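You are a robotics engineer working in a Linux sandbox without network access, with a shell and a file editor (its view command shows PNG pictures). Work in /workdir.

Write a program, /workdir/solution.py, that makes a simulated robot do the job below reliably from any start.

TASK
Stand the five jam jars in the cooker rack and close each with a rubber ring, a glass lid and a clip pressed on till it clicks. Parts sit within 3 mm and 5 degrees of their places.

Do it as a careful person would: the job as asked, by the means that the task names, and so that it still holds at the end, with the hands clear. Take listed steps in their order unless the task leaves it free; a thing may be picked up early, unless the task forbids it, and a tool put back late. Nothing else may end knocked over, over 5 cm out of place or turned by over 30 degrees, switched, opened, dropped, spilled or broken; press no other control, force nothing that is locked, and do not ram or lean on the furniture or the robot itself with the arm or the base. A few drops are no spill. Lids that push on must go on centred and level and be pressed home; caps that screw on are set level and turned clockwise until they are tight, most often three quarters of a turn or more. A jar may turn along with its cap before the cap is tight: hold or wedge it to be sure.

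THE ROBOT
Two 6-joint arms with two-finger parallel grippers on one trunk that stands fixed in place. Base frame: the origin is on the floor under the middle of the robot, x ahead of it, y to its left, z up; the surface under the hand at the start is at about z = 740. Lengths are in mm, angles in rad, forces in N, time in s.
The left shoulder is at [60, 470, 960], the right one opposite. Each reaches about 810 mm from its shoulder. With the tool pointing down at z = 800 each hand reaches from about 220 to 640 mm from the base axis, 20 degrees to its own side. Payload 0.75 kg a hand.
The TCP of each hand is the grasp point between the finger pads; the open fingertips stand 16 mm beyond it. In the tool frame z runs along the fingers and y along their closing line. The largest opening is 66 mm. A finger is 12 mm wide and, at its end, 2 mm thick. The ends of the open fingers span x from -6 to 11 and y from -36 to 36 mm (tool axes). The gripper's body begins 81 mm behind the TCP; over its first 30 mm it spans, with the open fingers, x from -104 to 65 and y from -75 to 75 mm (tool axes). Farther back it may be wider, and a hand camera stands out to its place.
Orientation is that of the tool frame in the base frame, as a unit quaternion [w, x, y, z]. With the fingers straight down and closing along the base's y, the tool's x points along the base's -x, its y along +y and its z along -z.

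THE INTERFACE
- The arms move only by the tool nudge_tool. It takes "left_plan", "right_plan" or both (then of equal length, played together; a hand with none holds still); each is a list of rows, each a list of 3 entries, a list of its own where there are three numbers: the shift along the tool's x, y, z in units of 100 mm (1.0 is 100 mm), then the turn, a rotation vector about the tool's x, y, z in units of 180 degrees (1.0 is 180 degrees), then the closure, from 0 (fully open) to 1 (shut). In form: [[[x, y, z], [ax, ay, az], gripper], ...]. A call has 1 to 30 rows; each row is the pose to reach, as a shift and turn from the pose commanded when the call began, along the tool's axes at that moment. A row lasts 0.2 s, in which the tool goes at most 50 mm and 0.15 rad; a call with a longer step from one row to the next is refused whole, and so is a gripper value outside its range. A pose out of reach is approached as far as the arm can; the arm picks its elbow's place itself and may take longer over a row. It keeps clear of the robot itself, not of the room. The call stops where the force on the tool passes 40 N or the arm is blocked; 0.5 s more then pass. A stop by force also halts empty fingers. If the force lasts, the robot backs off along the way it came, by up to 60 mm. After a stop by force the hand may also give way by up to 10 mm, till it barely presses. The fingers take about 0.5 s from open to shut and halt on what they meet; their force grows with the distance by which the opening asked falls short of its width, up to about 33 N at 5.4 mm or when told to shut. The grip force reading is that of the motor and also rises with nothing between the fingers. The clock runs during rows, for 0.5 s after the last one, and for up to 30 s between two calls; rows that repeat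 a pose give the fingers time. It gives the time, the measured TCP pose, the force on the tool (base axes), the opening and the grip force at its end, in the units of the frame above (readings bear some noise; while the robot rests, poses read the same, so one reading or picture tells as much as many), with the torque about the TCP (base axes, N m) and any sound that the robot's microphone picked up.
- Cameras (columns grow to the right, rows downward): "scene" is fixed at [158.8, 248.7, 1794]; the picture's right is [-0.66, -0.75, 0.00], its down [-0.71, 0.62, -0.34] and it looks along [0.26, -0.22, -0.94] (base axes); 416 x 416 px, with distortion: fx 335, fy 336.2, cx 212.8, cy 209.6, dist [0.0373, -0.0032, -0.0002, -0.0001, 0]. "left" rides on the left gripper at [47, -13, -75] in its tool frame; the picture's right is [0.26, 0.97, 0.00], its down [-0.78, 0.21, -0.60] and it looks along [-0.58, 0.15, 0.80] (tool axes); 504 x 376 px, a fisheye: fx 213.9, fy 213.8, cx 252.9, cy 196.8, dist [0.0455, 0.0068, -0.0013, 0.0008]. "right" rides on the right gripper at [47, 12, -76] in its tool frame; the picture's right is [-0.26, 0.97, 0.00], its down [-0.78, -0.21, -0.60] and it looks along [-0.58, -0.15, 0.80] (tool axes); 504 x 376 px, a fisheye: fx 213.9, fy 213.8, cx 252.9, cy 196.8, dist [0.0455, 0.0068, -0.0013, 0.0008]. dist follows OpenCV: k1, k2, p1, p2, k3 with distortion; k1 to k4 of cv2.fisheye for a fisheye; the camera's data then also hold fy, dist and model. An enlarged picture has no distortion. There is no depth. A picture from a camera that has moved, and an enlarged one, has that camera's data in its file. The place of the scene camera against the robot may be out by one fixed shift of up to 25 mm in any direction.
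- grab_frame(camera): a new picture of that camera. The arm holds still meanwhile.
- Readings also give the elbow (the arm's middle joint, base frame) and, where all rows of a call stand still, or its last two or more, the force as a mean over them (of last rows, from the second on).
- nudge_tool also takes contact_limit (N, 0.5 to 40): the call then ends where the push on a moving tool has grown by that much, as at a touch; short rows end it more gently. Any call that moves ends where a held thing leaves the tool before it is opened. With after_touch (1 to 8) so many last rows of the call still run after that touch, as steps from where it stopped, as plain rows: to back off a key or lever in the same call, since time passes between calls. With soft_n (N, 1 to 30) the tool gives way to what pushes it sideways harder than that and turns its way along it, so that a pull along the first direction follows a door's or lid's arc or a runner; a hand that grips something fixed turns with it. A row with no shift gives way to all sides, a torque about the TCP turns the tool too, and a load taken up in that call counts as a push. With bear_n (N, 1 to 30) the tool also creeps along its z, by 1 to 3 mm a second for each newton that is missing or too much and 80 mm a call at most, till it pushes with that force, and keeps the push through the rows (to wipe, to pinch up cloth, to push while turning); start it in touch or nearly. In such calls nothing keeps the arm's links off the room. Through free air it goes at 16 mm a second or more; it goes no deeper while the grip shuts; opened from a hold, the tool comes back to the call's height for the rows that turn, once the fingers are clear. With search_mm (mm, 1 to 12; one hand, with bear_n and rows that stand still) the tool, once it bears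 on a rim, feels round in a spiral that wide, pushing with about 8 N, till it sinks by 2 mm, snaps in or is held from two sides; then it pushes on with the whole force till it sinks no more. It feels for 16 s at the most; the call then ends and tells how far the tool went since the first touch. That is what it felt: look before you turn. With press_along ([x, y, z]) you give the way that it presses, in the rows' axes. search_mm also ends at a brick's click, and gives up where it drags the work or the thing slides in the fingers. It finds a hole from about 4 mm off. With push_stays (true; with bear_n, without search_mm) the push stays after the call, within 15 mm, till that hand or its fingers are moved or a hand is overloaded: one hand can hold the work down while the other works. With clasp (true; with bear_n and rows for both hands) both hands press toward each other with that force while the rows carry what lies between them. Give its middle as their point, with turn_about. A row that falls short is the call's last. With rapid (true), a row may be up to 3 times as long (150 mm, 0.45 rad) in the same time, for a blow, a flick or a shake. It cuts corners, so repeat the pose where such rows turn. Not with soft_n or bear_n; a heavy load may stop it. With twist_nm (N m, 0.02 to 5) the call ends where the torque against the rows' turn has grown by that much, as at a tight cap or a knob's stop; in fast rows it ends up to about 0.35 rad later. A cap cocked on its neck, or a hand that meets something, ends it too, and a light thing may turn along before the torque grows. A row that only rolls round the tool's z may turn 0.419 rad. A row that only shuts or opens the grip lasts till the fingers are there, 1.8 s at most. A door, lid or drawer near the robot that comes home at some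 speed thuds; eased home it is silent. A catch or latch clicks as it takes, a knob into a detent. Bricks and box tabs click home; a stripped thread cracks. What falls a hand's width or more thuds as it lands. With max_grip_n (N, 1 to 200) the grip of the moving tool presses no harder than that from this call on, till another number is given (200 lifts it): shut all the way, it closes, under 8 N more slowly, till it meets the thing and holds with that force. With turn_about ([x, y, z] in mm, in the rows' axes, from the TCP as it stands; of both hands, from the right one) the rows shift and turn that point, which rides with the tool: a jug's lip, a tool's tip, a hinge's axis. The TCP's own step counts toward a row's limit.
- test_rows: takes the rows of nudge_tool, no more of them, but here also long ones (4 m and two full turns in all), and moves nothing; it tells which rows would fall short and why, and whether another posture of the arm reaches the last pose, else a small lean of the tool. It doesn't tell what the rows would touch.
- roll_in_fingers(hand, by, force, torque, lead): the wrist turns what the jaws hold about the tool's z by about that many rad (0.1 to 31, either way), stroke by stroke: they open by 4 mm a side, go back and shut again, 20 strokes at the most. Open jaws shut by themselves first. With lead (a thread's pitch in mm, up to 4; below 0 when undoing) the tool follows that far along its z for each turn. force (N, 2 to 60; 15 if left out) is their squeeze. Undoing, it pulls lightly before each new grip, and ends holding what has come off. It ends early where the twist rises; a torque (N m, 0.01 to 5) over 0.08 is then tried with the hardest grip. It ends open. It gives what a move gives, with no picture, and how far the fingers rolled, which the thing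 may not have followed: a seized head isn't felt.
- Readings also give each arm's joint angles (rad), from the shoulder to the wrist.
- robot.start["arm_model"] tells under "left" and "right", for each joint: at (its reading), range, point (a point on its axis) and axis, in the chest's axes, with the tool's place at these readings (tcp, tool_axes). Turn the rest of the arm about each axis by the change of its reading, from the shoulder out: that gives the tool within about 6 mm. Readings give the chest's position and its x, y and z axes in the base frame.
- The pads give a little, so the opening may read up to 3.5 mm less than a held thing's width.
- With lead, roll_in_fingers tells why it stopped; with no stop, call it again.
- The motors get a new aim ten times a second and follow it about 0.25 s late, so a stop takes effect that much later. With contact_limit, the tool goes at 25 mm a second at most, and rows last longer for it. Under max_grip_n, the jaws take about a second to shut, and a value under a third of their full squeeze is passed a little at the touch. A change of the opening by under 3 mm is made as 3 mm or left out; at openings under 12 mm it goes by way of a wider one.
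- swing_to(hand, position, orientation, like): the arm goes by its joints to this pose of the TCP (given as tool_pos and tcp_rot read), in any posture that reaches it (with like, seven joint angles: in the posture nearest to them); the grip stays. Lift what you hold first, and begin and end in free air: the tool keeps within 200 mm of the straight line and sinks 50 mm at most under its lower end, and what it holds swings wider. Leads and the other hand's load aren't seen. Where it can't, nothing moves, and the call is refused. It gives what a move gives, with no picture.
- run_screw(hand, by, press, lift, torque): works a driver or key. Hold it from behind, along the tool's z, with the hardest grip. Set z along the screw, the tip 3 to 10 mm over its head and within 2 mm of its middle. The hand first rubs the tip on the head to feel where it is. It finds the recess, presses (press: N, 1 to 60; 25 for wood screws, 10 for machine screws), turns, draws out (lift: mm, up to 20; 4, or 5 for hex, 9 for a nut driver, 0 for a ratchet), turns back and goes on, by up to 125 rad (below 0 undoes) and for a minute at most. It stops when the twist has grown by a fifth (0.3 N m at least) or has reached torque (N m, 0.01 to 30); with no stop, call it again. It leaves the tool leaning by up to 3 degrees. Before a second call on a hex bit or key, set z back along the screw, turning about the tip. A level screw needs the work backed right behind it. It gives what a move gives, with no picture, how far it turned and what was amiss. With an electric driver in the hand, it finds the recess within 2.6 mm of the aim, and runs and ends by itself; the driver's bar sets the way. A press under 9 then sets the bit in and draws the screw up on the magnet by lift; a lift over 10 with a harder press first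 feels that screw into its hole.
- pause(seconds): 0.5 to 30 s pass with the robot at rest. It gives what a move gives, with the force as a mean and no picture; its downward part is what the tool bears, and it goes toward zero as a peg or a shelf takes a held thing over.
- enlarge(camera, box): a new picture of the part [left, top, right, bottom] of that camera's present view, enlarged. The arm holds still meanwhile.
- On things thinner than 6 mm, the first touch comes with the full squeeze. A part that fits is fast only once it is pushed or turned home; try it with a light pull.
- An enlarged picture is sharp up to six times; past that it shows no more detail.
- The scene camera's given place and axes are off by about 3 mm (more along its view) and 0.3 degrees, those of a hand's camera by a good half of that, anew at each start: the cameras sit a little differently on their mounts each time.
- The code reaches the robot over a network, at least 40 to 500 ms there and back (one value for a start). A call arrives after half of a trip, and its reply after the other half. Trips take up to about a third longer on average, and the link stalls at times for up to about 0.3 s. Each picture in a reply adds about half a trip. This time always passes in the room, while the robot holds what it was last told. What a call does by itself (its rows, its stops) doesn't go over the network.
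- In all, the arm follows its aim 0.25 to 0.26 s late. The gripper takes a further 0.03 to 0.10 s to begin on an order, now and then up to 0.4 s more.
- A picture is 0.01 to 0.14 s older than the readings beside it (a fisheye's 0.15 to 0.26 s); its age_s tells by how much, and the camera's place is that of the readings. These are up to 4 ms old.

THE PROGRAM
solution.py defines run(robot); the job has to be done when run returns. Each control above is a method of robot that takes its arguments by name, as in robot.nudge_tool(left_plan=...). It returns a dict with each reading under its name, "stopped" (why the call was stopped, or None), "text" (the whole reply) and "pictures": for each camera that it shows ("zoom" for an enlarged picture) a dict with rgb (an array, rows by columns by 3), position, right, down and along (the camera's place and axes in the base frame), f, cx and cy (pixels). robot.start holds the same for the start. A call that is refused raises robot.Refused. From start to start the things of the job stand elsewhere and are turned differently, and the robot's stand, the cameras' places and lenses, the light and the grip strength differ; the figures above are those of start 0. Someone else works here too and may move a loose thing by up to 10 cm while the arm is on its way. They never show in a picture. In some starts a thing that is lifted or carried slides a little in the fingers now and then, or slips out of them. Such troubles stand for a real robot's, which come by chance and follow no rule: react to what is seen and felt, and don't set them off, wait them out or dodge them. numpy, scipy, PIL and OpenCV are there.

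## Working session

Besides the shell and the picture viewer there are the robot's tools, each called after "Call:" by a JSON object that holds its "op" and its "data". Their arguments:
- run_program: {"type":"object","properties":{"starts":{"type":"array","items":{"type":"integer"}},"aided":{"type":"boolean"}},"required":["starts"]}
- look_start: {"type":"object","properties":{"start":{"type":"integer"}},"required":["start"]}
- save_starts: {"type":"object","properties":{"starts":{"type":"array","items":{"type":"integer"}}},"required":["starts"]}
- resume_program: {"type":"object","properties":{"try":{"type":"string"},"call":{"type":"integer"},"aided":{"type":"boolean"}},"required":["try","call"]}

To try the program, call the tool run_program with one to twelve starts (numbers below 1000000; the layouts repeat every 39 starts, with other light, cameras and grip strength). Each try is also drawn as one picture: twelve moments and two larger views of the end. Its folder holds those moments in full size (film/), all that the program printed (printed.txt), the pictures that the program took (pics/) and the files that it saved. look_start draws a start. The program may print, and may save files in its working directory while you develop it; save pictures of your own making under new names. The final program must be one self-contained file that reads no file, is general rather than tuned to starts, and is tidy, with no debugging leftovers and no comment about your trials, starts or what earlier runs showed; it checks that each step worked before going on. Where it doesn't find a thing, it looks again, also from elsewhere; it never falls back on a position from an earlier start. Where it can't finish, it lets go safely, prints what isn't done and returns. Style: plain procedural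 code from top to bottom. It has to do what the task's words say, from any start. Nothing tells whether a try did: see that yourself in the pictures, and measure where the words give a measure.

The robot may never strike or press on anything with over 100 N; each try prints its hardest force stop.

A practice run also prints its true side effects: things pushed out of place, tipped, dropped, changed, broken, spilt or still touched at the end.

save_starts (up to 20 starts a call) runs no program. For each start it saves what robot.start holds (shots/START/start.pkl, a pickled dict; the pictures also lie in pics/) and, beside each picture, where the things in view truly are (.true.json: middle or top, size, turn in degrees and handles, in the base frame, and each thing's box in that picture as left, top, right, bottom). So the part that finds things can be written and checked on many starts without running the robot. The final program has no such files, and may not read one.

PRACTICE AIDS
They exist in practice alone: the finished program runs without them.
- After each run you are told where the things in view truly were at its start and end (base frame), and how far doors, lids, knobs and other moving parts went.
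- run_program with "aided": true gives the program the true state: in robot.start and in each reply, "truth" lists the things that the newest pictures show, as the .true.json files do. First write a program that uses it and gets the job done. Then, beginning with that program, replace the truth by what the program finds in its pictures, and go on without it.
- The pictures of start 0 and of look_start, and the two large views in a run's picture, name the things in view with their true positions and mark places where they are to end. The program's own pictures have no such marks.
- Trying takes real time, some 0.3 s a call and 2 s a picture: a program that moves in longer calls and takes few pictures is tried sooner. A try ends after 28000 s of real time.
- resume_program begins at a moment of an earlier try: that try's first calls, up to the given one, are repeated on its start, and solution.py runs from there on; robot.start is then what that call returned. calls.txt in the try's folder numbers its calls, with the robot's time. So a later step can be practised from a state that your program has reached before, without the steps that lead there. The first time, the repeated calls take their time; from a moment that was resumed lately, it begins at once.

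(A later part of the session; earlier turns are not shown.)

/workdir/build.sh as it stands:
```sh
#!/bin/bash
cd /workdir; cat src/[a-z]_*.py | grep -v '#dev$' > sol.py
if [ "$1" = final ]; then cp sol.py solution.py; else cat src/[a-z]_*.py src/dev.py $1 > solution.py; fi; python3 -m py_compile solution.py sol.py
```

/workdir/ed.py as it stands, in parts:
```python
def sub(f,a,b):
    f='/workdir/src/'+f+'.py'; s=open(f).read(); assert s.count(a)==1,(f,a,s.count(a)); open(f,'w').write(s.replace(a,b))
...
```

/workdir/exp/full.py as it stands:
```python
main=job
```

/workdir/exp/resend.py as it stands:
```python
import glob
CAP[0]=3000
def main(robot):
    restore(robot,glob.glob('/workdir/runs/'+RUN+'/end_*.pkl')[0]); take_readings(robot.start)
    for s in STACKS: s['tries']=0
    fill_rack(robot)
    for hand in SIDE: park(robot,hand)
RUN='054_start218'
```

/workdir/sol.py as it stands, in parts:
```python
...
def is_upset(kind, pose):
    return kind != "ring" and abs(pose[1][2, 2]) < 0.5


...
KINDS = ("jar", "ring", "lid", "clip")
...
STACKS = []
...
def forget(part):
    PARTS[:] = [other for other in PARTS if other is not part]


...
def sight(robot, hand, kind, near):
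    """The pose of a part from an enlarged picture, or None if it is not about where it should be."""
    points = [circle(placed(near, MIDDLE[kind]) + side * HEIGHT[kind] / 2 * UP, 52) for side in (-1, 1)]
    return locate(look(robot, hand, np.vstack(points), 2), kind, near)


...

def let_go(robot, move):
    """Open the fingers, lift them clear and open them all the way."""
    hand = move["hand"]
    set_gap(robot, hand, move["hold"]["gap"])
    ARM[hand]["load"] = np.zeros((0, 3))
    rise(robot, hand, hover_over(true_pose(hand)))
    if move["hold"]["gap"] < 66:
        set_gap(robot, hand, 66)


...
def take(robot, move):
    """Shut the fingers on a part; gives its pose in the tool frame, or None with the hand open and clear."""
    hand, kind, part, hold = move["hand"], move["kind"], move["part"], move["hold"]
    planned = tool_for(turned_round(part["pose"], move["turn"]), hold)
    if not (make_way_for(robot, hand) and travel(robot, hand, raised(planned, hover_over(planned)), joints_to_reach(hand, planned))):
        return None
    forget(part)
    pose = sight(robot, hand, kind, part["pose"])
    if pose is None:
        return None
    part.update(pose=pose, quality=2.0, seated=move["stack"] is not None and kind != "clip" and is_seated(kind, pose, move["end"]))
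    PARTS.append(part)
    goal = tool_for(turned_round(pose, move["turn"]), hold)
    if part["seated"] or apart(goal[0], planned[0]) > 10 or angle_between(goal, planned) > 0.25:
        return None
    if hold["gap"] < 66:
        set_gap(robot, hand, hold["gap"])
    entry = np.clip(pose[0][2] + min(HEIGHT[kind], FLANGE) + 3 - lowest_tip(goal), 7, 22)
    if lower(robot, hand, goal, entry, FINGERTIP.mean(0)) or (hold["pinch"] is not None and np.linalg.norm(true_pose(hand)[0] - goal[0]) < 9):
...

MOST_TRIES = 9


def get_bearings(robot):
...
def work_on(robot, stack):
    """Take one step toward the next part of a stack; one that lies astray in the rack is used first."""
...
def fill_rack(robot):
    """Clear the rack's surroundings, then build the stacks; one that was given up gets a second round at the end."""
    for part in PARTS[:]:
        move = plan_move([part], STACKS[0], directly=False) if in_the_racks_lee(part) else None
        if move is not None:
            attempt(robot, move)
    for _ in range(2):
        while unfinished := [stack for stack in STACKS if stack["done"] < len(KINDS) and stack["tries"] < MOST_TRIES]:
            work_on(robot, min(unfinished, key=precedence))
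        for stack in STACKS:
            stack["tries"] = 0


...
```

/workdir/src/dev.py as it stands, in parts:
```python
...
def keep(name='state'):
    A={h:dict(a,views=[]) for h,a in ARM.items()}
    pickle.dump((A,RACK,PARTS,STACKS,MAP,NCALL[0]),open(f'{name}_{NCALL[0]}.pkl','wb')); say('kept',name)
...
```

```bash
cd /workdir && cat src/a_core.py
```

```text
"""Stand five jam jars in the cooker rack and close each with a ring, a lid and a clip."""
import cv2
import numpy as np
from scipy.optimize import least_squares
from scipy.spatial.transform import Rotation

# ---------------------------------------------------------------- geometry (mm, rad)

TABLE = 740.0
UP = np.array([0.0, 0.0, 1.0])
LEVEL = 0 * UP, np.eye(3)
SIDE = {"left": -1.0, "right": 1.0}
UPPER_ARM = np.array([60.0, 0.0, 300.0])
FOREARM = 300.0
HAND = 199.75
JOINT_LOW = np.array([-2.9, -1.7, 0.45, -2.0, -1.7, -2.95])
JOINT_HIGH = np.array([2.9, 1.22, 2.95, 2.0, 2.12, 2.95])
TRUNK_EDGE = np.array([168.0, 831.0])
HAND_BALLS = np.array([[0, -33, -3, 27], [0, 33, -3, 27], [0, -21, -76, 62], [0, 21, -76, 62], [-45, 0, -105, 66.0]])
USUAL_LAG = np.array([[0, -22, -9, 0, 0, 0], [5.5, 13, 5, 3, 2, 4]]).T * 1e-3


def turn(vector):
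    return cv2.Rodrigues(np.asarray(vector, float))[0]


def turn_vector(matrix):
    return Rotation.from_matrix(matrix).as_rotvec()


def rot_y(angle):
    c, s = np.cos(angle), np.sin(angle)
    return np.array([[c, 0 * c, -s], [0 * c, 1 + 0 * c, 0 * c], [s, 0 * c, c]]).T


def rot_z(angle):
    c, s = np.cos(angle), np.sin(angle)
    return np.array([[c, s, 0 * c], [-s, c, 0 * c], [0 * c, 0 * c, 1 + 0 * c]]).T


def undone(axes):
    return np.swapaxes(axes, -1, -2)


def wrap(angle):
    return (angle + np.pi) % (2 * np.pi) - np.pi


def heading(vector):
    return np.arctan2(vector[..., 1], vector[..., 0])


def flat(angle):
    return np.array([np.cos(angle), np.sin(angle), 0.0])


def at_height(point, z):
    return np.array([point[0], point[1], z], float)


def apart(a, b):
    return np.hypot(a[..., 0] - b[..., 0], a[..., 1] - b[..., 1])


def aim(azimuth, lean):
    """Tool axes with the fingers down, leaning by lean toward azimuth and closing level."""
    return rot_z(azimuth) @ rot_y(np.pi - lean)


def placed(pose, points):
    return pose[0] + np.asarray(points, float) @ pose[1].T


def composed(a, b):
    """Pose b, given in the frame of pose a. A pose is a place and a matrix of axes, or arrays of them."""
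    return a[0] + (a[1] @ b[0][..., None])[..., 0], a[1] @ b[1]


def inverted(pose):
    return -pose[1].T @ pose[0], pose[1].T


def raised(pose, height):
    return pose[0] + height * UP, pose[1]


def moved(pose, change):
    """A pose after a shift and a turn along its own axes."""
    return composed(pose, (change[:3], turn(change[3:])))


def blend(a, b, part):
    return a[0] + (b[0] - a[0]) * part, turn(turn_vector(b[1] @ a[1].T) * part) @ a[1]


def circle(centre, radius, count=24):
    angles = (np.arange(count) + 0.5) * 2 * np.pi / count
    return np.asarray(centre, float) + radius * np.stack([np.cos(angles), np.sin(angles), 0 * angles], 1)


# ---------------------------------------------------------------- arm model

def shoulder(hand):
    return np.array([60.0, -470.0 * SIDE[hand], 960.0])


def chain(hand, q, faults=None):
    """Frames before each joint and at the tool; faults holds a small shift and turn for each."""
    s = SIDE[hand]
    turns = [rot_z(s * q[0]), rot_y(q[1]), rot_y(q[2]), rot_z(s * q[3]), rot_y(q[4]), rot_z(s * q[5]), np.eye(3)]
    links = [0 * UP, UPPER_ARM, FOREARM * UP, 0 * UP, 0 * UP, HAND * UP, 0 * UP]
    place, axes, frames = shoulder(hand), np.eye(3), []
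    for k in range(7):
        if faults is not None:
            place, axes = place + axes @ faults[k, :3], axes @ turn(faults[k, 3:])
        frames.append((place, axes))
        axes = axes @ turns[k]
        place = place + axes @ links[k]
    return frames


def tool_at(hand, q, faults=None):
    return chain(hand, q, faults)[-1]


def joints_for(hand, pose, like=None):
    """Joint angles for a pose as the motors read it, with the wrist turned as in like; out of reach, the arm is straight."""
    s, upper, bend = SIDE[hand], np.linalg.norm(UPPER_ARM), np.arctan2(UPPER_ARM[0], UPPER_ARM[2])
    wrist = pose[0] - HAND * pose[1][..., 2] - shoulder(hand)
    elbow = np.arccos(np.clip(((wrist ** 2).sum(-1) - upper ** 2 - FOREARM ** 2) / (2 * upper * FOREARM), -1, 1))
    lift = np.arctan2(apart(wrist, 0 * UP), wrist[..., 2]) - np.arctan2(FOREARM * np.sin(elbow), upper + FOREARM * np.cos(elbow))
    m = np.moveaxis(undone(rot_z(heading(wrist)) @ rot_y(lift + elbow)) @ pose[1], (-2, -1), (0, 1))
    roll = 0.0 if like is None else s * like[3]
    sign = np.where(m[0, 2] * np.cos(roll) + m[1, 2] * np.sin(roll) > (-0.3 * abs(m[1, 2]) if like is None else 0), 1.0, -1.0)
    return np.array([s * heading(wrist), lift - bend, elbow + bend, s * np.arctan2(sign * m[1, 2], sign * m[0, 2]),
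                     sign * np.arccos(np.clip(m[2, 2], -1, 1)), s * np.arctan2(sign * m[2, 1], -sign * m[2, 0])])


def finger_points(gap):
    """Points along the edges of one finger and then the other, in the tool frame."""
    return np.array([(x, s * y, 16 - back) for s in (-1, 1) for back in (0, 12, 28, 46, 66)
                     for x in (-1.35 - 0.36 * back, 9 + 0.1 * back) for y in (gap / 2, gap / 2 + 2 + min(0.55 * back, 30))])


ARM = {}
HEARD = []
FAULT_SPREAD = np.array([[40, 40, 8, .006, .006, .08],
                         [1.5, 1.5, 1.5, .005, .025, .005],
                         [1.5, 1.5, 1.5, .005, .025, .005],
                         [2, 2, 1.5, .008, .008, .06],
                         [2, 2, 1.5, .005, .06, .005],
                         [1.5, 1.5, 1.5, .005, .005, .06],
                         [2, 2, 2, .004, .004, .004]])


def true_pose(hand):
    arm = ARM[hand]
    return tool_at(hand, arm["q"], arm["faults"])


def joints_to_reach(hand, pose, like=None, rounds=5):
    """What the joints must read for the tool to be truly at this pose."""
    q = joints_for(hand, pose, like)
    for _ in range(rounds):
        plain, real = tool_at(hand, q), tool_at(hand, q, ARM[hand]["faults"])
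        q = joints_for(hand, (pose[0] + plain[0] - real[0], pose[1] @ undone(real[1]) @ plain[1]), like)
    return q


def joint_margin(hand, q):
    """How far the joints are from their limits, the wrist from being straight, and the hand from the robot's trunk."""
    place, axes = tool_at(hand, q)
    balls = place[..., None, :] + HAND_BALLS[:, :3] @ undone(axes)
    from_trunk = (np.linalg.norm(np.maximum(balls[..., ::2] - TRUNK_EDGE, 0), axis=-1) - HAND_BALLS[:, 3]).min(-1)
    return np.min([np.minimum(q.T - JOINT_LOW, JOINT_HIGH - q.T).min(-1), abs(q[4]) - 0.22, (from_trunk - 8) / 150], 0)


def fit_faults(hand):
    """Fit the arm's faults to all poses at which its camera was truly located."""
    arm = ARM[hand]
    faults = arm["faults"].copy()
    for _ in range(5):
        rows, misses = [np.diag(1 / FAULT_SPREAD.ravel())], [-(faults / FAULT_SPREAD).ravel()]
        for q, seen in arm["located"]:
            frames = chain(hand, q, faults)
            place, axes = frames[-1]
            slope = np.hstack([np.block([[a, np.cross(a.T, place - p).T], [0 * a, a]]) for p, a in frames])
            weight = np.array([2.5, 2.5, 2.5, 500, 500, 500])
            miss = np.r_[seen[0] - place, turn_vector(seen[1] @ axes.T)] * weight
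            trust = 1.0 if arm["rough"] else min(1.0, (4.0 / (np.linalg.norm(miss) + 1e-9)) ** 0.5)
            rows.append(trust * slope * weight[:, None])
            misses.append(trust * miss)
        faults += np.linalg.lstsq(np.vstack(rows), np.hstack(misses), rcond=None)[0].reshape(7, 6)
        arm["rough"] = False
    arm["faults"] = faults


# ---------------------------------------------------------------- motion

def take_readings(reply):
    for hand in SIDE:
        w, x, y, z = reply[hand + "_tcp_rot"]
        read = np.array(reply[hand + "_tool_pos"], float), Rotation.from_quat([x, y, z, w]).as_matrix()
        ARM[hand].update(read=read, q=joints_for(hand, read, np.delete(reply[hand + "_joint angles"], 2)), gap=reply[hand + "_finger_gap"],
                         force=np.array(reply.get(hand + "_mean force", reply[hand + "_force"])))
    HEARD.extend(line for line in reply.get("text", "").splitlines() if line.startswith("heard"))
    return reply


def set_up_arms(robot):
    for hand in SIDE:
        ARM[hand] = dict(faults=np.zeros((7, 6)), located=[], views=[], rough=True, closure=0.0, parked=False, load=np.zeros((0, 3)),
                         balance=np.ones(3), lag=USUAL_LAG.copy(), doubt=np.array([np.eye(2) * 0.003 ** 2] * 6))
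    take_readings(robot.start)
    for hand, arm in ARM.items():
        view = as_view(robot.start["pictures"][hand])
        place, axes = arm["sent"] = arm["read"]
        arm["lens"] = view
        arm["mount"] = axes.T @ (view["place"] - place), axes.T @ view["axes"]


def lag_scale(hand, q):
    """The shoulder sags and rubs the more, the farther out the wrist is."""
    return np.array([1, max(apart(chain(hand, q)[4][0], shoulder(hand)), 220) / 520, 1, 1, 1, 1])


def lag_for(hand, q, way):
    """How far each joint's command must lead it; way runs from -1 (back) over 0 (at rest) to 1."""
    sag, rub = ARM[hand]["lag"].T
    return (sag + way * rub) * lag_scale(hand, q)


def learn_lag(hand, aimed, way):
    """Filter each driven joint's sag and friction from how far short of its command it came to rest."""
    arm = ARM[hand]
    seen = (aimed - arm["q"]) / lag_scale(hand, arm["q"])
    for j in np.flatnonzero(abs(way) == 1):
        slope, doubt = np.array([1, way[j]]), arm["doubt"][j]
        gain = doubt @ slope / (slope @ doubt @ slope + 0.0012 ** 2)
        arm["lag"][j] += gain * np.clip(seen[j] - slope @ arm["lag"][j], -0.015, 0.015)
        doubt -= np.outer(gain, slope @ doubt)
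    arm["lag"] = np.clip(arm["lag"], USUAL_LAG - [0.022, 0.006], USUAL_LAG + [0.022, 0.006])


def send(robot, hand, poses, closures=None, **options):
    """Play commanded poses, cut into rows that the robot accepts."""
    arm = ARM[hand]
    closures = closures or [arm["closure"]] * len(poses)
    steps, before = [], arm["sent"]
    for pose, closure in zip(poses, closures):
        count = 1 + int(max(np.linalg.norm(pose[0] - before[0]) / 48, np.linalg.norm(turn_vector(pose[1] @ before[1].T)) / 0.14))
        steps += [(blend(before, pose, (k + 1) / count), closure) for k in range(count)]
        before = pose
    for first in range(0, len(steps), 30):
        place, axes = arm["sent"]
        part = steps[first:first + 30]
        rows = [[(axes.T @ (p - place) / 100).tolist(), (turn_vector(axes.T @ a) / np.pi).tolist(), float(c)] for (p, a), c in part]
        reply = take_readings(robot.nudge_tool(**{hand + "_plan": rows}, **options))
        arm["sent"], arm["closure"] = part[-1]
        if "commanded pose is now the measured" in reply["text"]:
            arm["sent"] = arm["read"]
        if reply["stopped"]:
            break
    return reply


def follow(robot, hand, goals, step=35.0, touching=False):
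    """Go through true poses on straight lines, leading each joint by its sag and friction."""
    arm = ARM[hand]
    before, first, poses = arm["read"], arm["q"], []
    q = first
    for goal in goals:
        goal = tool_at(hand, joints_to_reach(hand, goal, q))
        count = 1 + int(max(np.linalg.norm(goal[0] - before[0]) / step, np.linalg.norm(turn_vector(goal[1] @ before[1].T)) / 0.11))
        for k in range(count):
            q, q_before = joints_for(hand, blend(before, goal, (k + 1) / count), q), q
            way = np.clip((q - q_before) * count / 0.0015, -1, 1)
            aimed = q + lag_for(hand, q, way)
            poses.append(tool_at(hand, aimed))
        before = goal
    waist_at_rest = tool_at(hand, q + lag_for(hand, q, way * [0, 1, 1, 1, 1, 1]))
    reply = send(robot, hand, poses + [poses[-1], waist_at_rest])
    arm["doubt"] += np.diag([1, 0.05]) * (0.0004 + min(0.003, 0.015 * abs(q - first).max())) ** 2
    if not (reply["stopped"] or touching or "out of reach" in reply["text"]) and abs(arm["q"][4]) > 0.2 and arm["q"][2] > 0.42:
        learn_lag(hand, aimed, way)
    return not reply["stopped"] and np.linalg.norm(arm["read"][0] - goal[0]) < 40


def by_wrist(hand, goal, point):
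    """The goal, tilted a little about a point of the tool so that the wrist need only rise or sink."""
    target, lever = goal[0] + goal[1] @ point, goal[1] @ (point + HAND * UP)
    place, axes = true_pose(hand)
    wanted = target - place + HAND * axes[:, 2]
    wanted[2] = -np.sqrt(max(lever @ lever - wanted[:2] @ wanted[:2], 1))
    tilt = np.cross(lever, wanted) / (lever @ lever)
    axes = turn(tilt * min(1, 0.02 / (np.linalg.norm(tilt) + 1e-9))) @ goal[1]
    return target - axes @ point, axes


def lower(robot, hand, goal, entry, point):
    """Come straight down to a pose, with a point of the tool in line from entry mm above it; False if held up or out of line."""
    def miss():
        return placed(true_pose(hand), point) - placed(goal, point)

    free = follow(robot, hand, [raised(goal, entry + 20)], 8)
    for height in entry + np.array([10, 1, 0, -1, -2]):
        if not free or (height <= entry and (apart(miss(), 0 * UP) < 0.9 or miss()[2] < entry - 1.5)):
            break
        free = follow(robot, hand, [by_wrist(hand, raised(goal, min(height, miss()[2] - 0.7)), point)], 4)
    free = free and apart(miss(), 0 * UP) < 3.5
    for height in np.linspace(entry, 0, 2 + int(entry // 13))[1:]:
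        free = free and follow(robot, hand, [by_wrist(hand, raised(goal, height), point)], 4, touching=True) and miss()[2] < height + 5
    return free


def set_gap(robot, hand, gap, **options):
    """Ask the fingers for this opening and wait for them."""
    closure = float(np.clip(1 - gap / 66.0, 0, 1))
    return send(robot, hand, [ARM[hand]["sent"]] * 3, [closure] * 3, **options)


def swing(robot, hand, q):
    """Move the arm by its joints, through free air; a swing that the robot refuses is made in halves."""
    arm = ARM[hand]
    arm["doubt"] += np.diag([1, 0.05]) * 0.003 ** 2
    arm["parked"] = False
    goals = [q + lag_for(hand, q, np.sign(q - arm["q"]))]
    for _ in range(24):
        place, axes = tool_at(hand, goals[-1])
        x, y, z, w = Rotation.from_matrix(axes).as_quat().tolist()
        try:
            reply = take_readings(robot.swing_to(hand=hand, position=place.tolist(), orientation=[w, x, y, z], like=np.insert(goals[-1], 2, 0).tolist()))
        except robot.Refused:
            say("SWING REFUSED", goals[-1])  #dev
            goals.append((arm["q"] + goals[-1]) / 2)
            continue
        if reply["stopped"]:
            arm["sent"] = arm["read"]
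            return False
        arm["sent"] = place, axes
        goals.pop()
        if not goals:
            return not send(robot, hand, [arm["sent"]])["stopped"]
    return False


# ---------------------------------------------------------------- cameras

def as_view(picture):
    return dict(picture, place=np.array(picture["position"], float),
                axes=turn(turn_vector(np.array([picture["right"], picture["down"], picture["along"]], float).T)))


def project(view, points):
    d = (np.asarray(points, float) - view["place"]) @ view["axes"]
    k = view.get("dist")
    if view.get("model") == "fisheye":
        radius = np.hypot(d[..., 0], d[..., 1]) + 1e-9
        angle = np.arctan2(radius, d[..., 2])
        gain = angle * np.polyval([k[3], k[2], k[1], k[0], 1], angle ** 2) / radius
    else:
        gain = 1 / np.maximum(d[..., 2], 1e-3)
        if k is not None:
            gain = gain * np.polyval([k[1], k[0], 1], np.minimum((d[..., 0] ** 2 + d[..., 1] ** 2) * gain ** 2, 2))
    return np.stack([view["cx"] + view["f"] * gain * d[..., 0], view["cy"] + view.get("fy", view["f"]) * gain * d[..., 1]], -1)


def seen_from(view, hand, pose):
    """The same picture with its camera put where it is when the tool has this pose."""
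    place, axes = ARM[hand]["mount"]
    return dict(view, place=pose[0] + pose[1] @ place, axes=pose[1] @ axes)


def tool_of(view, hand):
    place, axes = ARM[hand]["mount"]
    tool_axes = view["axes"] @ axes.T
    return view["place"] - tool_axes @ place, tool_axes


def look(robot, hand, points, margin=8):
    """An enlarged picture of these points from the hand's camera, at its true place."""
    pixels = project(seen_from(ARM[hand]["lens"], hand, true_pose(hand)), points)
    low = np.clip(pixels.min(0) - margin, [45, 0], [420, 330])
    high = np.clip(pixels.max(0) + margin, low + 30, [460, 375])
    view = as_view(robot.enlarge(camera=hand, box=[int(v) for v in (*low, *high)])["pictures"]["zoom"])
    arm = ARM[hand]
    q = joints_for(hand, (arm["read"][0], view["axes"] @ arm["mount"][1].T), arm["q"])
    hidden = np.zeros(view["rgb"].shape[:2], np.float32)
    for finger in finger_points(arm["gap"]).reshape(2, -1, 3):
        cv2.fillConvexPoly(hidden, cv2.convexHull(project(seen_from(view, hand, LEVEL), finger).clip(-9999, 9999).astype(np.int32)), 1)
    balanced = np.uint8(np.minimum(view["rgb"] * arm["balance"], 255))
    return dict(seen_from(view, hand, tool_at(hand, q, arm["faults"])), rgb=balanced, hand=hand, q=q, fingers=hidden)


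def sample(image, pixels):
    grid = pixels.reshape(-1, pixels.shape[-2], 2).astype(np.float32)
    values = cv2.remap(image, grid[..., 0], grid[..., 1], cv2.INTER_LINEAR, borderMode=cv2.BORDER_CONSTANT, borderValue=[np.nan] * 4)
    return values.reshape(pixels.shape[:-1] + image.shape[2:])


def plan_grid(centre, half, grain):
    steps = np.arange(-half, half + grain / 2, grain)
    x, y = np.meshgrid(steps, steps, indexing="ij")
    return np.stack([x, y, 0 * x], -1) + centre


def brightness(view, blur=0.7):
    return cv2.GaussianBlur(view["rgb"].astype(np.float32).mean(2), (0, 0), blur)


def log_colours(view, blur=0.8):
    return np.log(cv2.GaussianBlur(view["rgb"].astype(np.float32), (0, 0), blur) + 20)


def vivid(view):
    """The picture with much stronger colours, in which glass stands out from the white plate."""
    smooth = cv2.GaussianBlur(np.float32(view["rgb"]), (0, 0), 1.0)
    return dict(view, rgb=np.uint8(np.clip(view["rgb"] + 4 * (smooth - smooth.mean(2, keepdims=True)), 0, 255)), plain=view["rgb"])


def is_table(colours):
    return colours[..., 0] - colours[..., 1] < -0.17


def is_jam(colours):
    return (colours[..., 0] - colours[..., 1] > 0.3) & (colours[..., 1] - colours[..., 2] < 0.15)


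def is_rubber(colours):
    """Orange, and more so the darker it is, since wood looks orange in the shade."""
    red, green, blue = np.moveaxis(colours, -1, 0)
    return (red - green > np.minimum(0.22 + 0.75 * (5.62 - red), 0.55)) & (green - blue > 0.18)


def is_glass(colours):
    red, green, blue = np.moveaxis(colours, -1, 0)
    return (abs(green - red - 0.12) < 0.07) & (green - blue > 0.03)


def shifted(view, change):
    return dict(view, place=view["place"] + change[:3], axes=turn(change[3:]) @ view["axes"])


def outline_pixels(view, points, along, outward):
    """Pixels of outline points, and the unit normals there that point outward."""
    pixels = project(view, points)
    step = project(view, points + 0.1 * along) - pixels
    normals = np.stack([step[:, 1], -step[:, 0]], 1)
    normals /= np.linalg.norm(normals, axis=1)[:, None] + 1e-12
    side = ((project(view, points + 0.1 * outward) - pixels) * normals).sum(1)
    return pixels, normals * np.where(side > 0, 1, -1)[:, None]


def find_edges(image, pixels, normals, reach, least, ridge=False):
    """Along each normal, where the image falls most steeply, or where it has a thin bright line."""
    offsets = np.arange(-reach - 2, reach + 2.01, 0.5)
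    values = sample(image, pixels[:, None] + normals[:, None] * offsets[None, :, None])
    if ridge:
        strength = values[:, 4:-4] - np.maximum(values[:, :-8], values[:, 8:])
    else:
        strength = values[:, 2:-6] - values[:, 6:-2]
    strength, offsets = np.nan_to_num(strength), offsets[4:-4]
    best = np.argmax(strength * (1 - 0.4 * (offsets / reach) ** 2), 1)
    inner = np.clip(best, 1, len(offsets) - 2)
    a, b, c = (strength[np.arange(len(pixels)), inner + k] for k in (-1, 0, 1))
    offset = offsets[inner] + 0.5 * np.clip(0.5 * (a - c) / np.minimum(a - 2 * b + c, -1e-6), -1, 1)
    return pixels + normals * offset[:, None], (best == inner) & (b > least)


def round_outline(centre, radius, count, sign=1):
    outward = circle(0 * UP, 1, count)
    return centre + radius * outward, np.cross(UP, outward), sign * outward


def joined(outlines):
    return [np.vstack(part) for part in zip(*outlines)]
```

```bash
cd /workdir && cat src/b_rack.py; for d in runs/0{3,4,5}*_start*; do [ -f $d/out.txt ] && echo "$(grep -c ' MOVE ' $d/out.txt) $(grep DONE $d/out.txt | tail -1) $d"; done | sort -n | tail -25
```

```text
# ---------------------------------------------------------------- the rack as a landmark

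PLATE = TABLE + 8.0
PLATE_RADIUS = 112.85
SOCKET_TOP = PLATE + 16.0
SOCKETS = np.array([76 * flat(np.pi / 2 + k * 2 * np.pi / 5) for k in range(5)])
HOLES = np.vstack([SOCKETS * 16 / 76, SOCKETS * 34 / 76, -SOCKETS * 34 / 76])
HANDLES = np.array([119 * flat(np.radians(angle)) for angle in (-6.5, -173.5)])
RACK = {}


def on_rack(points):
    return RACK["centre"] + np.asarray(points, float) @ rot_z(RACK["yaw"]).T


def is_sunk(point):
    """Whether a point lies low in the rack, between the jars."""
    return apart(point, RACK["centre"]) < PLATE_RADIUS + 10 and point[2] < PLATE + 50


def match_holes(view, near, within, yaws):
    """Match the rack's holes near a point; gives their model points, where they seem to be, and the rack's yaw."""
    grid = plan_grid(near, within, 0.7)
    plan = cv2.GaussianBlur(np.nan_to_num(sample(view["rgb"].astype(np.float32).min(2), project(view, grid))), (0, 0), 1.5)
    around = np.min([np.roll(plan, np.round(8 * flat(a)[:2]).astype(int), (0, 1)) for a in np.arange(8) * np.pi / 4], 0)
    depth = np.clip(around - plan, 0, None)
    peaks = np.argwhere((depth == cv2.dilate(depth, np.ones((11, 11)))) & (depth > 12))
    peaks = peaks[np.argsort(-depth[tuple(peaks.T)])[:25]]
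    if len(peaks) < 7:
        return None
    spots = grid[tuple(peaks.T)]
    best = 0.0, None, None
    for yaw in yaws:
        for size in (0.9, 0.95, 1, 1.05, 1.1):
            pattern = size * HOLES @ rot_z(yaw).T
            tries = pattern[None, None] + (spots[:, None] - pattern[None, :5])[:, :, None]
            gaps = np.linalg.norm(tries.reshape(-1, 15, 1, 3) - spots, axis=3)
            scores = np.exp(-gaps.min(2) ** 2 / 18).sum(1)
            if scores.max() > best[0]:
                best = scores.max(), gaps[scores.argmax()], yaw
    found = best[1].min(1) < 6
    if found.sum() < 9:
        return None
    return HOLES[found], spots[best[1].argmin(1)[found]], best[2]


def locate_on_rack(view, spread, reaches):
    """Shift the view's camera till the plate's edge and holes fit; also gives how many points of each fit."""
    image = brightness(view)
    points, along, outward = joined([round_outline(RACK["centre"], PLATE_RADIUS, 120)]
                                    + [round_outline(hole, 2.8, 8, -1) for hole in on_rack(HOLES)])
    change, scale = np.zeros(6), np.r_[[spread] * 3, [spread / 200] * 3]
    for reach in reaches:
        pixels, normals = outline_pixels(shifted(view, change), points, along, outward)
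        edges, good = find_edges(image, pixels, normals, reach, 12)
        edges[120:], good[120:] = find_edges(image, pixels[120:], normals[120:], min(reach, 4), 12)

        def misses(change):
            return ((project(shifted(view, change), points) - edges) * normals).sum(1)

        change = least_squares(lambda c: np.r_[misses(c)[good], 0.3 * c / scale], change, loss="cauchy",
                               f_scale=max(0.3, reach / 8), x_scale=scale).x
    fits = good & (abs(misses(change)) < 0.7)
    return shifted(view, change), fits[:120].sum(), fits[120:].sum()


def locate_afresh(view):
    """The true place of a camera that sees the empty rack and may be centimetres off."""
    match = match_holes(view, RACK["centre"], 110, RACK["yaw"] + np.radians([-12, -8, -4, 0, 4, 8, 12]))
    if match is None:
        return None
    change = least_squares(lambda c: np.r_[(project(shifted(view, c), on_rack(match[0])) - project(view, match[1])).ravel(), c[:3] / 8, c[3:] / 0.06],
                           np.zeros(6), loss="soft_l1", x_scale=[1, 1, 1, .01, .01, .01]).x
    view, on_edge, on_holes = locate_on_rack(shifted(view, change), 30, (14, 7, 3, 2))
    return view if on_edge > 55 and on_holes > 70 else None


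def pose_looking_at(hand, point, azimuth, lean, distance, high=0.42, roll=0.0):
    """A tool pose whose camera has the point this far away, high above the picture's middle."""
    axes = aim(azimuth, lean) @ rot_z(roll)
    place, camera_axes = ARM[hand]["mount"]
    ray = axes @ camera_axes @ [0, -np.sin(high), np.cos(high)]
    return point - distance * ray - axes @ place, axes


def vantage(hand, point, distance, swivel=0.0, lean=0.15, high=0.42, roll=0.0):
    """The most upright pose in easy reach from which the hand's camera sees the point, or None."""
    azimuth = heading(point - shoulder(hand)) + swivel
    for lean in np.r_[np.arange(lean, 1.0, 0.09), np.arange(lean, -0.3, -0.09)]:
        pose = pose_looking_at(hand, point, azimuth, lean, distance, high, roll)
        if joint_margin(hand, joints_to_reach(hand, pose)) > 0.05:
            return pose
    return None


def find_rack(robot):
    """Look over the table's middle till the rack's pattern of holes shows."""
    for hand, x, y in (("left", 480, 0), ("right", 480, 0), ("left", 480, 180), ("right", 480, -180), ("left", 360, 0), ("right", 600, 0)):
        spot = np.array([x, y, PLATE])
        swing(robot, hand, joints_to_reach(hand, vantage(hand, spot, 340, lean=0.3)))
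        match = match_holes(look(robot, hand, circle(spot, 190)), spot, 200, np.radians(np.arange(-126, -54, 4)))
        if match is not None:
            RACK.update(centre=(match[1] - match[0] @ rot_z(match[2]).T).mean(0), yaw=match[2])
            return hand
        park(robot, hand)
    return None


def measure_fingers(robot, hand):
    """See where the open fingertips truly are against the camera, and put the TCP there."""
    arm = ARM[hand]
    outlines = [line_outline(np.array([[9, s * 32.85, 16], [-1.35, s * 32.85, 16], [-10.9, s * 35.6, -10]]), 0.8) for s in (-1, 1)]
    view = look(robot, hand, placed(true_pose(hand), joined(outlines)[0]), 20)
    view = dict(seen_from(view, hand, LEVEL), fingers=0 * view["fingers"])
    (shift, _), found = fit_outline(view, joined(outlines), (-arm["faults"][6, :3], np.eye(3)), [3, 3, 4, 0, 0, 0])
    if found > 0.6:
        arm["mount"] = arm["mount"][0] - shift, arm["mount"][1]
        arm["located"] = [(q, (placed(seen, shift), seen[1])) for q, seen in arm["located"]]
        arm["faults"][6, :3] += shift
    return found > 0.6


def white_balance(views):
    """The gains for red, green and blue that make the rack's plate grey."""
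    points = np.vstack([circle(RACK["centre"], radius, 60) for radius in (45, 60, 75, 90, 108)])
    colours = np.vstack([sample(np.float32(view["rgb"]), project(view, points)[None])[0] for view in views])
    colours = colours[(colours.max(1) < 245) & (colours.min(1) > 60)]
    cast = np.median(colours / colours.mean(1, keepdims=True), 0)
    return cast.max() / cast


def calibrate(robot, hand):
    """Look at the rack from many postures, and learn how the arm differs from its readings."""
    arm = ARM[hand]
    for swivel, lean, distance, roll in ((0, 10, 300, 0), (0, 35, 270, 0), (35, 30, 300, 0), (60, 25, 290, 0), (20, 15, 260, 60),
                                         (0, 40, 350, 0), (-35, 30, 300, 0), (-60, 25, 290, 0), (-20, 15, 260, -60), (0, 25, 240, 0)):
        pose = vantage(hand, RACK["centre"], distance, np.radians(swivel), np.radians(lean), roll=np.radians(roll))
        if pose is None or pose[0][2] < TABLE + 125:
            continue
        swing(robot, hand, joints_to_reach(hand, pose))
        view = locate_afresh(look(robot, hand, circle(RACK["centre"], 115), 25 if arm["rough"] else 8))
        if view is not None:
            arm["located"].append((view["q"], tool_of(view, hand)))
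            arm["views"].append(view)
            fit_faults(hand)
    return len(arm["located"]) >= 4


def find_handles(views):
    """Turn the rack's frame by fifths till its handles' posts stand out from what is on both sides of them."""
    fifths = np.arange(5) * 2 * np.pi / 5
    posts = np.array([(114 + 0.3 * z) * flat(heading(handle) + side) + z * UP for handle in HANDLES for side in (-0.1, 0.1) for z in range(8, 28, 3)])
    posts, score = on_rack(posts @ undone(rot_z(fifths))), 0
    for view in views:
        side = 4.5 * np.cross(posts - view["place"], UP) / apart(posts, view["place"])[..., None]
        left, post, right = (sample(log_colours(view), project(view, posts + k * side)) for k in (-1, 0, 1))
        standing_out = np.linalg.norm(post - left, axis=2) + np.linalg.norm(post - right, axis=2) - 2 * np.linalg.norm(left - right, axis=2)
        score += np.clip(np.nan_to_num(standing_out), 0, 0.4).mean(1)
    RACK["yaw"] += fifths[score.argmax()]
37 [1211] DONE [3, 3, 3, 3, 3] runs/040_start163
37 [1606] DONE [4, 1, 4, 4, 4] runs/039_start129
37 [2331] DONE [4, 4, 4, 2, 4] runs/039_start124
39 [1201] DONE [1, 1, 1, 1, 1] runs/050_start321
40 [1287] DONE [4, 4, 4, 4, 4] runs/038_start130
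40 [1681] DONE [4, 4, 4, 2, 4] runs/054_start218
42 [1325] DONE [4, 4, 4, 4, 4] runs/039_start132
43 [1484] DONE [2, 2, 2, 2, 2] runs/045_start278
43 [1581] DONE [3, 3, 3, 3, 3] runs/044_start175
45 [1423] DONE [3, 3, 3, 3, 3] runs/040_start160
46 [1489] DONE [3, 3, 3, 3, 3] runs/041_start167
47 [1439] DONE [3, 3, 3, 3, 3] runs/044_start169
48 [1873] DONE [2, 3, 3, 3, 3] runs/040_start161
50 [1362] DONE [4, 4, 4, 4, 4] runs/037_start158
52 [1565] DONE [4, 4, 4, 4, 1] runs/039_start123
53 [2287] DONE [1, 3, 3, 3, 3] runs/041_start169
55 [2134] DONE [3, 3, 3, 3, 1] runs/040_start164
63 [3001] DONE [4, 4, 4, 2, 4] runs/055_start218
67 [2401] DONE [0, 0, 0, 1, 1] runs/044_start168
69 [2401] DONE [2, 3, 2, 2, 1] runs/044_start173
74 [2201] DONE [1, 4, 4, 4, 4] runs/054_start52
75 [2401] DONE [2, 2, 2, 1, 1] runs/041_start168
84 [1650] DONE [1, 4, 1, 1, 1] runs/037_start86
87 [2394] DONE [3, 3, 3, 1, 3] runs/044_start174
104 [2401] DONE [3, 3, 3, 3, 3] runs/039_start131
```

```bash
cd /workdir && cat ed.py && python3 - <<'E'
from ed import *
sub('f_job','''    """Shut the fingers on a part; gives its pose in the tool frame, or None with the hand open and clear."""
    hand, kind, part, hold = move["hand"], move["kind"], move["part"], move["hold"]
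''','''    """Shut the fingers on a part; gives its pose in the tool frame, or None with the hand open and clear.

    One close picture tells too little of a lid that stands on its edge, so that is taken where several pictures have placed it.
    """
    hand, kind, part, hold = move["hand"], move["kind"], move["part"], move["hold"]
    on_edge = kind == "lid" and is_upset(kind, part["pose"])
''')
sub('f_job','''    pose = sight(robot, hand, kind, part["pose"])
    if pose is None:
        return None
    part.update''','''    pose = part["pose"] if on_edge else sight(robot, hand, kind, part["pose"])
    if pose is None:
        return None
    part.update''')
sub('f_job','''    let_go(robot, move)
    return None


def has_snapped''','''    let_go(robot, move)
    if on_edge:
        forget(part)
    return None


def has_snapped''')
sub('f_job','''MOST_TRIES = 9
''','''MOST_TRIES = 9
MOST_STEPS = 90
''')
sub('f_job','''        while unfinished := [stack for stack in STACKS if stack["done"] < len(KINDS) and stack["tries"] < MOST_TRIES]:
            if len({stack["done"] for stack in STACKS}) == 1 and not any(stack["tries"] for stack in STACKS): keep()  #dev
            work_on(robot, min(unfinished, key=precedence))
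''','''        for _ in range(MOST_STEPS):
            unfinished = [stack for stack in STACKS if stack["done"] < len(KINDS) and stack["tries"] < MOST_TRIES]
            if not unfinished:
                break
            if len({stack["done"] for stack in STACKS}) == 1 and not any(stack["tries"] for stack in STACKS): keep()  #dev
            work_on(robot, min(unfinished, key=precedence))
''')
E
sed -i 's/CAP\[0\]=3000/CAP[0]=1900/' exp/resend.py; ./build.sh exp/resend.py
```

```text
def sub(f,a,b):
    f='/workdir/src/'+f+'.py'; s=open(f).read(); assert s.count(a)==1,(f,a,s.count(a)); open(f,'w').write(s.replace(a,b))
def between(f,a,b,new):
    f='/workdir/src/'+f+'.py'; s=open(f).read(); i=s.index(a); j=s.index(b,i) if b else len(s); open(f,'w').write(s[:i]+new+s[j:])
```

Call:
{"op": "resume_program", "data": {"try": "054_start218", "call": 1681}}

```text
start 218: the program ran to its end; ended at 2716 s after 221 calls; force stops 0; side effects: none; picture: runs/056_start218/film.png
truly, at the start (base frame, mm): cooker rack middle [486.0, 139.0, 761.0], turned 0.0 degrees; jam jar middle [369.0, 453.0, 773.0], turned 76.0 degrees; rubber ring middle [648.0, -71.0, 761.0], turned -74.0 degrees; glass lid middle [462.0, -23.0, 745.0], turned -89.0 degrees; jam jar middle [379.0, 344.0, 773.0], turned -37.0 degrees; rubber ring middle [642.0, -153.0, 761.0], turned -129.0 degrees; glass lid middle [474.0, -156.0, 745.0], turned -88.0 degrees; jam jar middle [622.0, 344.0, 773.0], turned 19.0 degrees; rubber ring middle [635.0, -241.0, 761.0], turned -89.0 degrees; glass lid middle [457.0, -277.0, 745.0], turned -61.0 degrees; jam jar middle [622.0, 452.0, 773.0], turned 112.0 degrees; rubber ring middle [567.0, -109.0, 761.0], turned -54.0 degrees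; glass lid middle [376.0, -83.0, 745.0], turned -93.0 degrees; jam jar middle [492.0, 564.0, 773.0], turned 147.0 degrees; rubber ring middle [560.0, -191.0, 761.0], turned -109.0 degrees; glass lid middle [397.0, -181.0, 745.0], turned -97.0 degrees
truly, at the end (base frame, mm): cooker rack middle [486.0, 139.0, 761.0], turned 0.0 degrees; jam jar middle [414.0, 162.0, 781.0], turned -129.0 degrees; rubber ring middle [411.0, 158.0, 809.0], turned -44.0 degrees; glass lid middle [533.0, 76.0, 816.0], turned -13.0 degrees; jam jar middle [488.0, 216.0, 781.0], turned -114.0 degrees; glass lid middle [488.0, 216.0, 816.0], turned 52.0 degrees; jam jar middle [559.0, 161.0, 781.0], turned -28.0 degrees; rubber ring middle [440.0, 76.0, 809.0], turned 138.0 degrees; glass lid middle [415.0, 162.0, 816.0], turned -121.0 degrees; jam jar middle [534.0, 76.0, 781.0], turned 79.0 degrees; rubber ring middle [487.0, 220.0, 809.0], turned -166.0 degrees; glass lid middle [559.0, 160.0, 816.0], turned -93.0 degrees; rubber ring middle [560.0, 164.0, 809.0], turned 170.0 degrees; glass lid middle [443.0, 79.0, 816.0], turned -171.0 degrees; jar clip middle [414.0, 162.0, 815.0], turned 108.0 degrees; jar clip middle [488.0, 216.0, 815.0], turned -12.0 degrees
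EXC
```

```bash
cd /workdir && cat runs/056_start218/out.txt | cut -c1-200 | head -80
```

```text
[1681] NO MOVE lid []
[1684] stray 0.81 [524.9 189.9 776.2]
[1690]   sight lid 0.65 [-7.6  6.4 -0.5] deg [61.5 57.4 -0.6]
[1690]    cover 0.74 tilt 84.15
[1693] rack seen [-0.  -0.3  0. ] -0.02
[1693] stray 0.0 None
[1693] MOVE lid left 90 66 2.35 [517.4 196.3 775.7] -> [350. 460. 782.] relay
[1703] grip lid 54.4 miss [ 0.3  0.1 -0.9] F [-1.4  0.7  1.3] 23.01
[1718]   sight lid 0.0 [  4.2   0.1 -41.3] deg [0. 0. 0.]
[1722] stray 0.07 [629.  297.7 808.8]
[1725] stray 0.0 None
[1728] rack seen [-0.1 -0.1  0. ] 0.08
[1728] stray 0.0 None
[1728] MOVE lid left 43 66 3.56 [387.7 451.  740. ] -> [521.6  83.7 810. ] seat
[1732]   sight lid 0.8 [-0.1  0.3  1. ] deg [0. 0. 0.]
[1737] grip lid 55.1 miss [-0.4 -0.   0. ] F [-2.3  0.9  2.6] 55.1
[1745]   held lid 0.61 [-0.2  0.5 -0.1] deg [-0.   0.3  0.7]
[1745]   under ring 0.97 [0.4 0.4 0.9] deg [0. 0. 0.]
[1750] down False miss [ 1.1 -0.1  6.5] F [ 0.1 -0.3  4.5] 55.1
[1756]   held lid 0.62 [-0.1 -0.   0. ] deg [-0.2  0.2  0.5]
[1756]   under ring 0.96 [ 1.2 -0.4  0.8] deg [0. 0. 0.]
[1761] down False miss [ 1.3 -0.   6. ] F [-2.7  2.8  6.1] 55.1
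[1767]   held lid 0.59 [ 0.  0. -0.] deg [-0.1  0.4  0.2]
[1767]   under ring 0.99 [ 2.7 -0.6  0.7] deg [0. 0. 0.]
[1773] down False miss [ 1.6 -1.   6.1] F [-1.  -0.2  4.3] 55.1
[1774] PUT FAILED 55.1
[1787]   sight lid 0.78 [ 0.4 -1.4  0.4] deg [0. 0. 0.]
[1791] rack seen [ 0.4 -0.4  0. ] -0.07
[1791] stray 0.0 None
[1791] MOVE ring right 43 32 1.62 [521.6  83.7 808. ] -> [521.6  83.7 808. ] seat
[1797]   sight ring 1.05 [ 2.5 -1.1  0.1] deg [0. 0. 0.]
[1797]    cover 0.88 tilt 0.0
[1803] rack seen [ 0.1 -0.3  0. ] 0.03
[1803] stray 0.0 None
[1803] MOVE lid left -40 66 0.15 [388.  449.9 741.4] -> [610. 320. 782.] relay
[1807]   sight lid 0.75 [-0.4  0.1  0.2] deg [0. 0. 0.]
[1812] grip lid 54.8 miss [ 0.7  0.1 -0.1] F [-3.2  0.3  2. ] 54.8
[1814] SWING REFUSED [ 0.2  0.5  2.  -0.5 -0.7  0.3]
[1825]   sight lid 0.13 [ -6.4   4.2 -45.2] deg [0. 0. 0.]
[1829] stray 0.43 [510.2 360.4 808.2]
[1838] stray 0.0 None
[1841] rack seen [-0.1 -0.5  0. ] 0.09
[1841] stray 0.0 None
[1841] MOVE lid left 20 66 0.44 [579.3 332.7 740. ] -> [524.   82.6 810. ] seat
[1845]   sight lid 0.88 [0.2 0.2 0.3] deg [0. 0. 0.]
[1850] grip lid 54.4 miss [ 0.7 -0.5  0.4] F [-3.3  0.5  2.7] 54.4
[1858]   held lid 0.69 [0.6 0.3 0.1] deg [ 0.4 -0.2 -1.7]
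[1858]   under ring 0.63 [0.4 0.8 0.3] deg [0. 0. 0.]
[1862] down True miss [ 0.3 -0.3  1.1] F [ 1.2 -1.3  4.8] 54.4
[1865]   sight lid 0.91 [ 0.2 -0.8  0.3] deg [ 0.  0. 45.]
[1865] MOVE clip right 20 17 6.07 [310.8 110.2 740. ] -> [ 330. -240.  740.] relay
[1872]   sight clip 0.97 [ 0.2 -0.3  1. ] deg [ 0.  0. -0.]
[1879] grip clip 1.1 miss [-0.2 -0.4  0.6] F [-2.  -4.7  2.5] 1.1
[1892]   sight clip 0.91 [ 1.1 -1.3  1.3] deg [ 0.   0.  -0.1]
[1892] MOVE clip right -40 66 2.25 [ 331.1 -241.3  741.3] -> [530.7  86.1 821.4] seat
[1897]   sight clip 0.97 [ 1.2 -1.7  0.4] deg [ 0.   0.  -0.2]
[1901] Traceback (most recent call last):
  File "solution.py", line 2024, in run
    try: main(robot)
         ~~~~^^^^^^^
  File "solution.py", line 2042, in main
    fill_rack(robot)
    ~~~~~~~~~^^^^^^^
  File "solution.py", line 1967, in fill_rack
    work_on(robot, min(unfinished, key=precedence))
    ~~~~~~~^^^^^^^^^^^^^^^^^^^^^^^^^^^^^^^^^^^^^^^^
  File "solution.py", line 1944, in work_on
    return attempt(robot, move)
  File "solution.py", line 1831, in attempt
    if not carry_out(robot, move):
           ~~~~~~~~~^^^^^^^^^^^^^
  File "solution.py", line 1718, in carry_out
    held = take(robot, move)
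  File "solution.py", line 1608, in take
    if lower(robot, hand, goal, entry, FINGERTIP.mean(0)) or (hold["pinch"] is not None and np.linalg.norm(true_pose(hand)[0] - goal[0]) < 9):
       ~~~~~^^^^^^^^^^^^^^^^^^^^^^^^^^^^^^^^^^^^^^^^^^^^^
  File "solution.py", line 312, in lower
    free = free and follow(robot, hand, [by_wrist(hand, raised(goal, height), point)], 4, touching=True) and miss()[2] < height + 5
                    ~~~~~~^^^^^^^^^^^^^^^^^^^^^^^^^^^^^^^^^^^^^^^^^^^^^^^^^^^^^^^^^^^^^^^^^^^^^^^^^^^^^^
  File "solution.py", line 282, in follow
```

View /workdir/runs/056_start218/film.png

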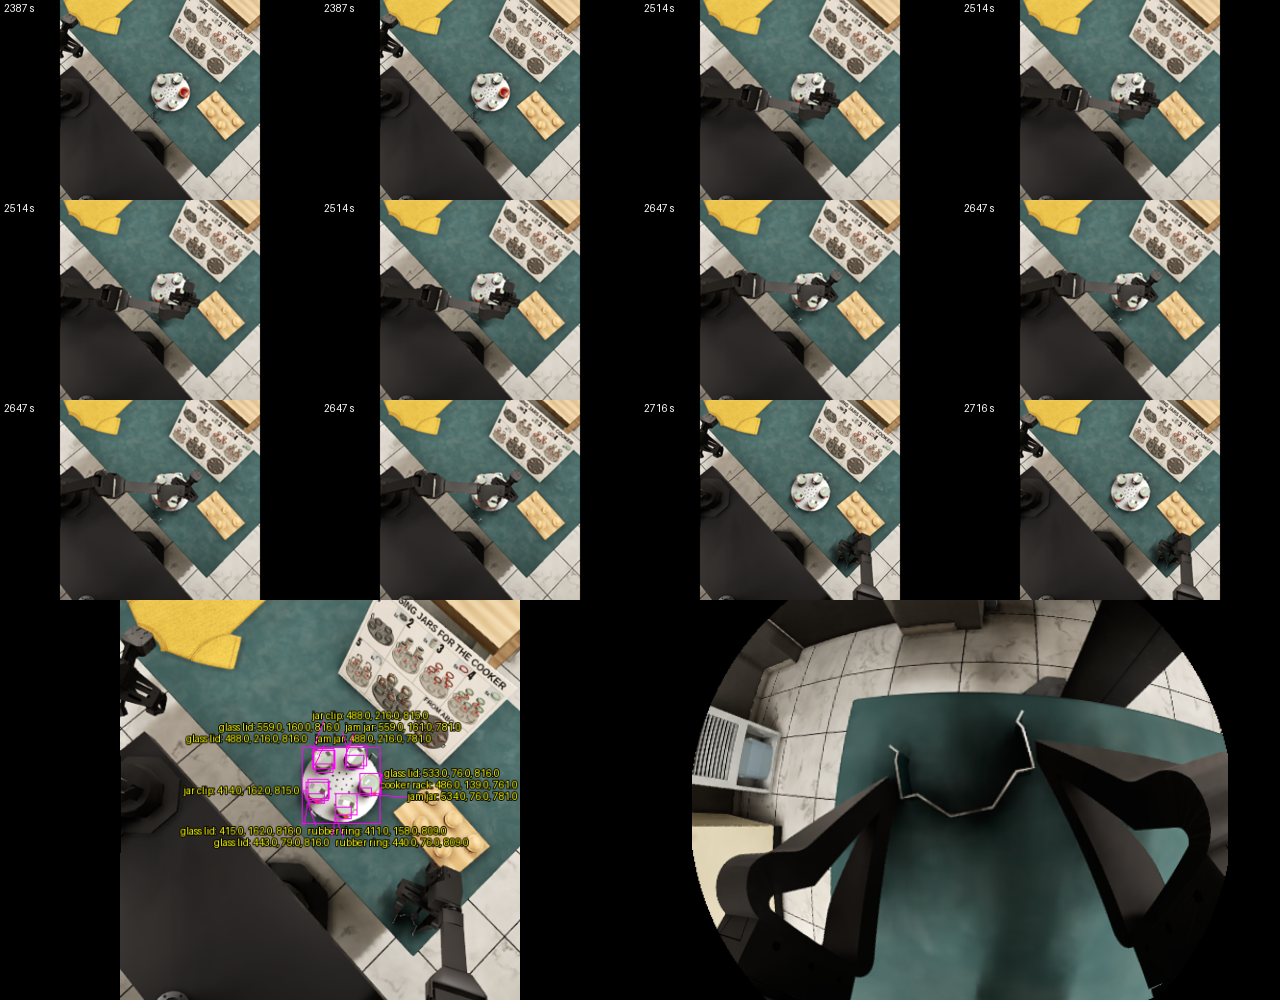

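```bash
cd /workdir && cp -r src src_old11 && ./build.sh exp/full.py
```

```text
(no output)
```

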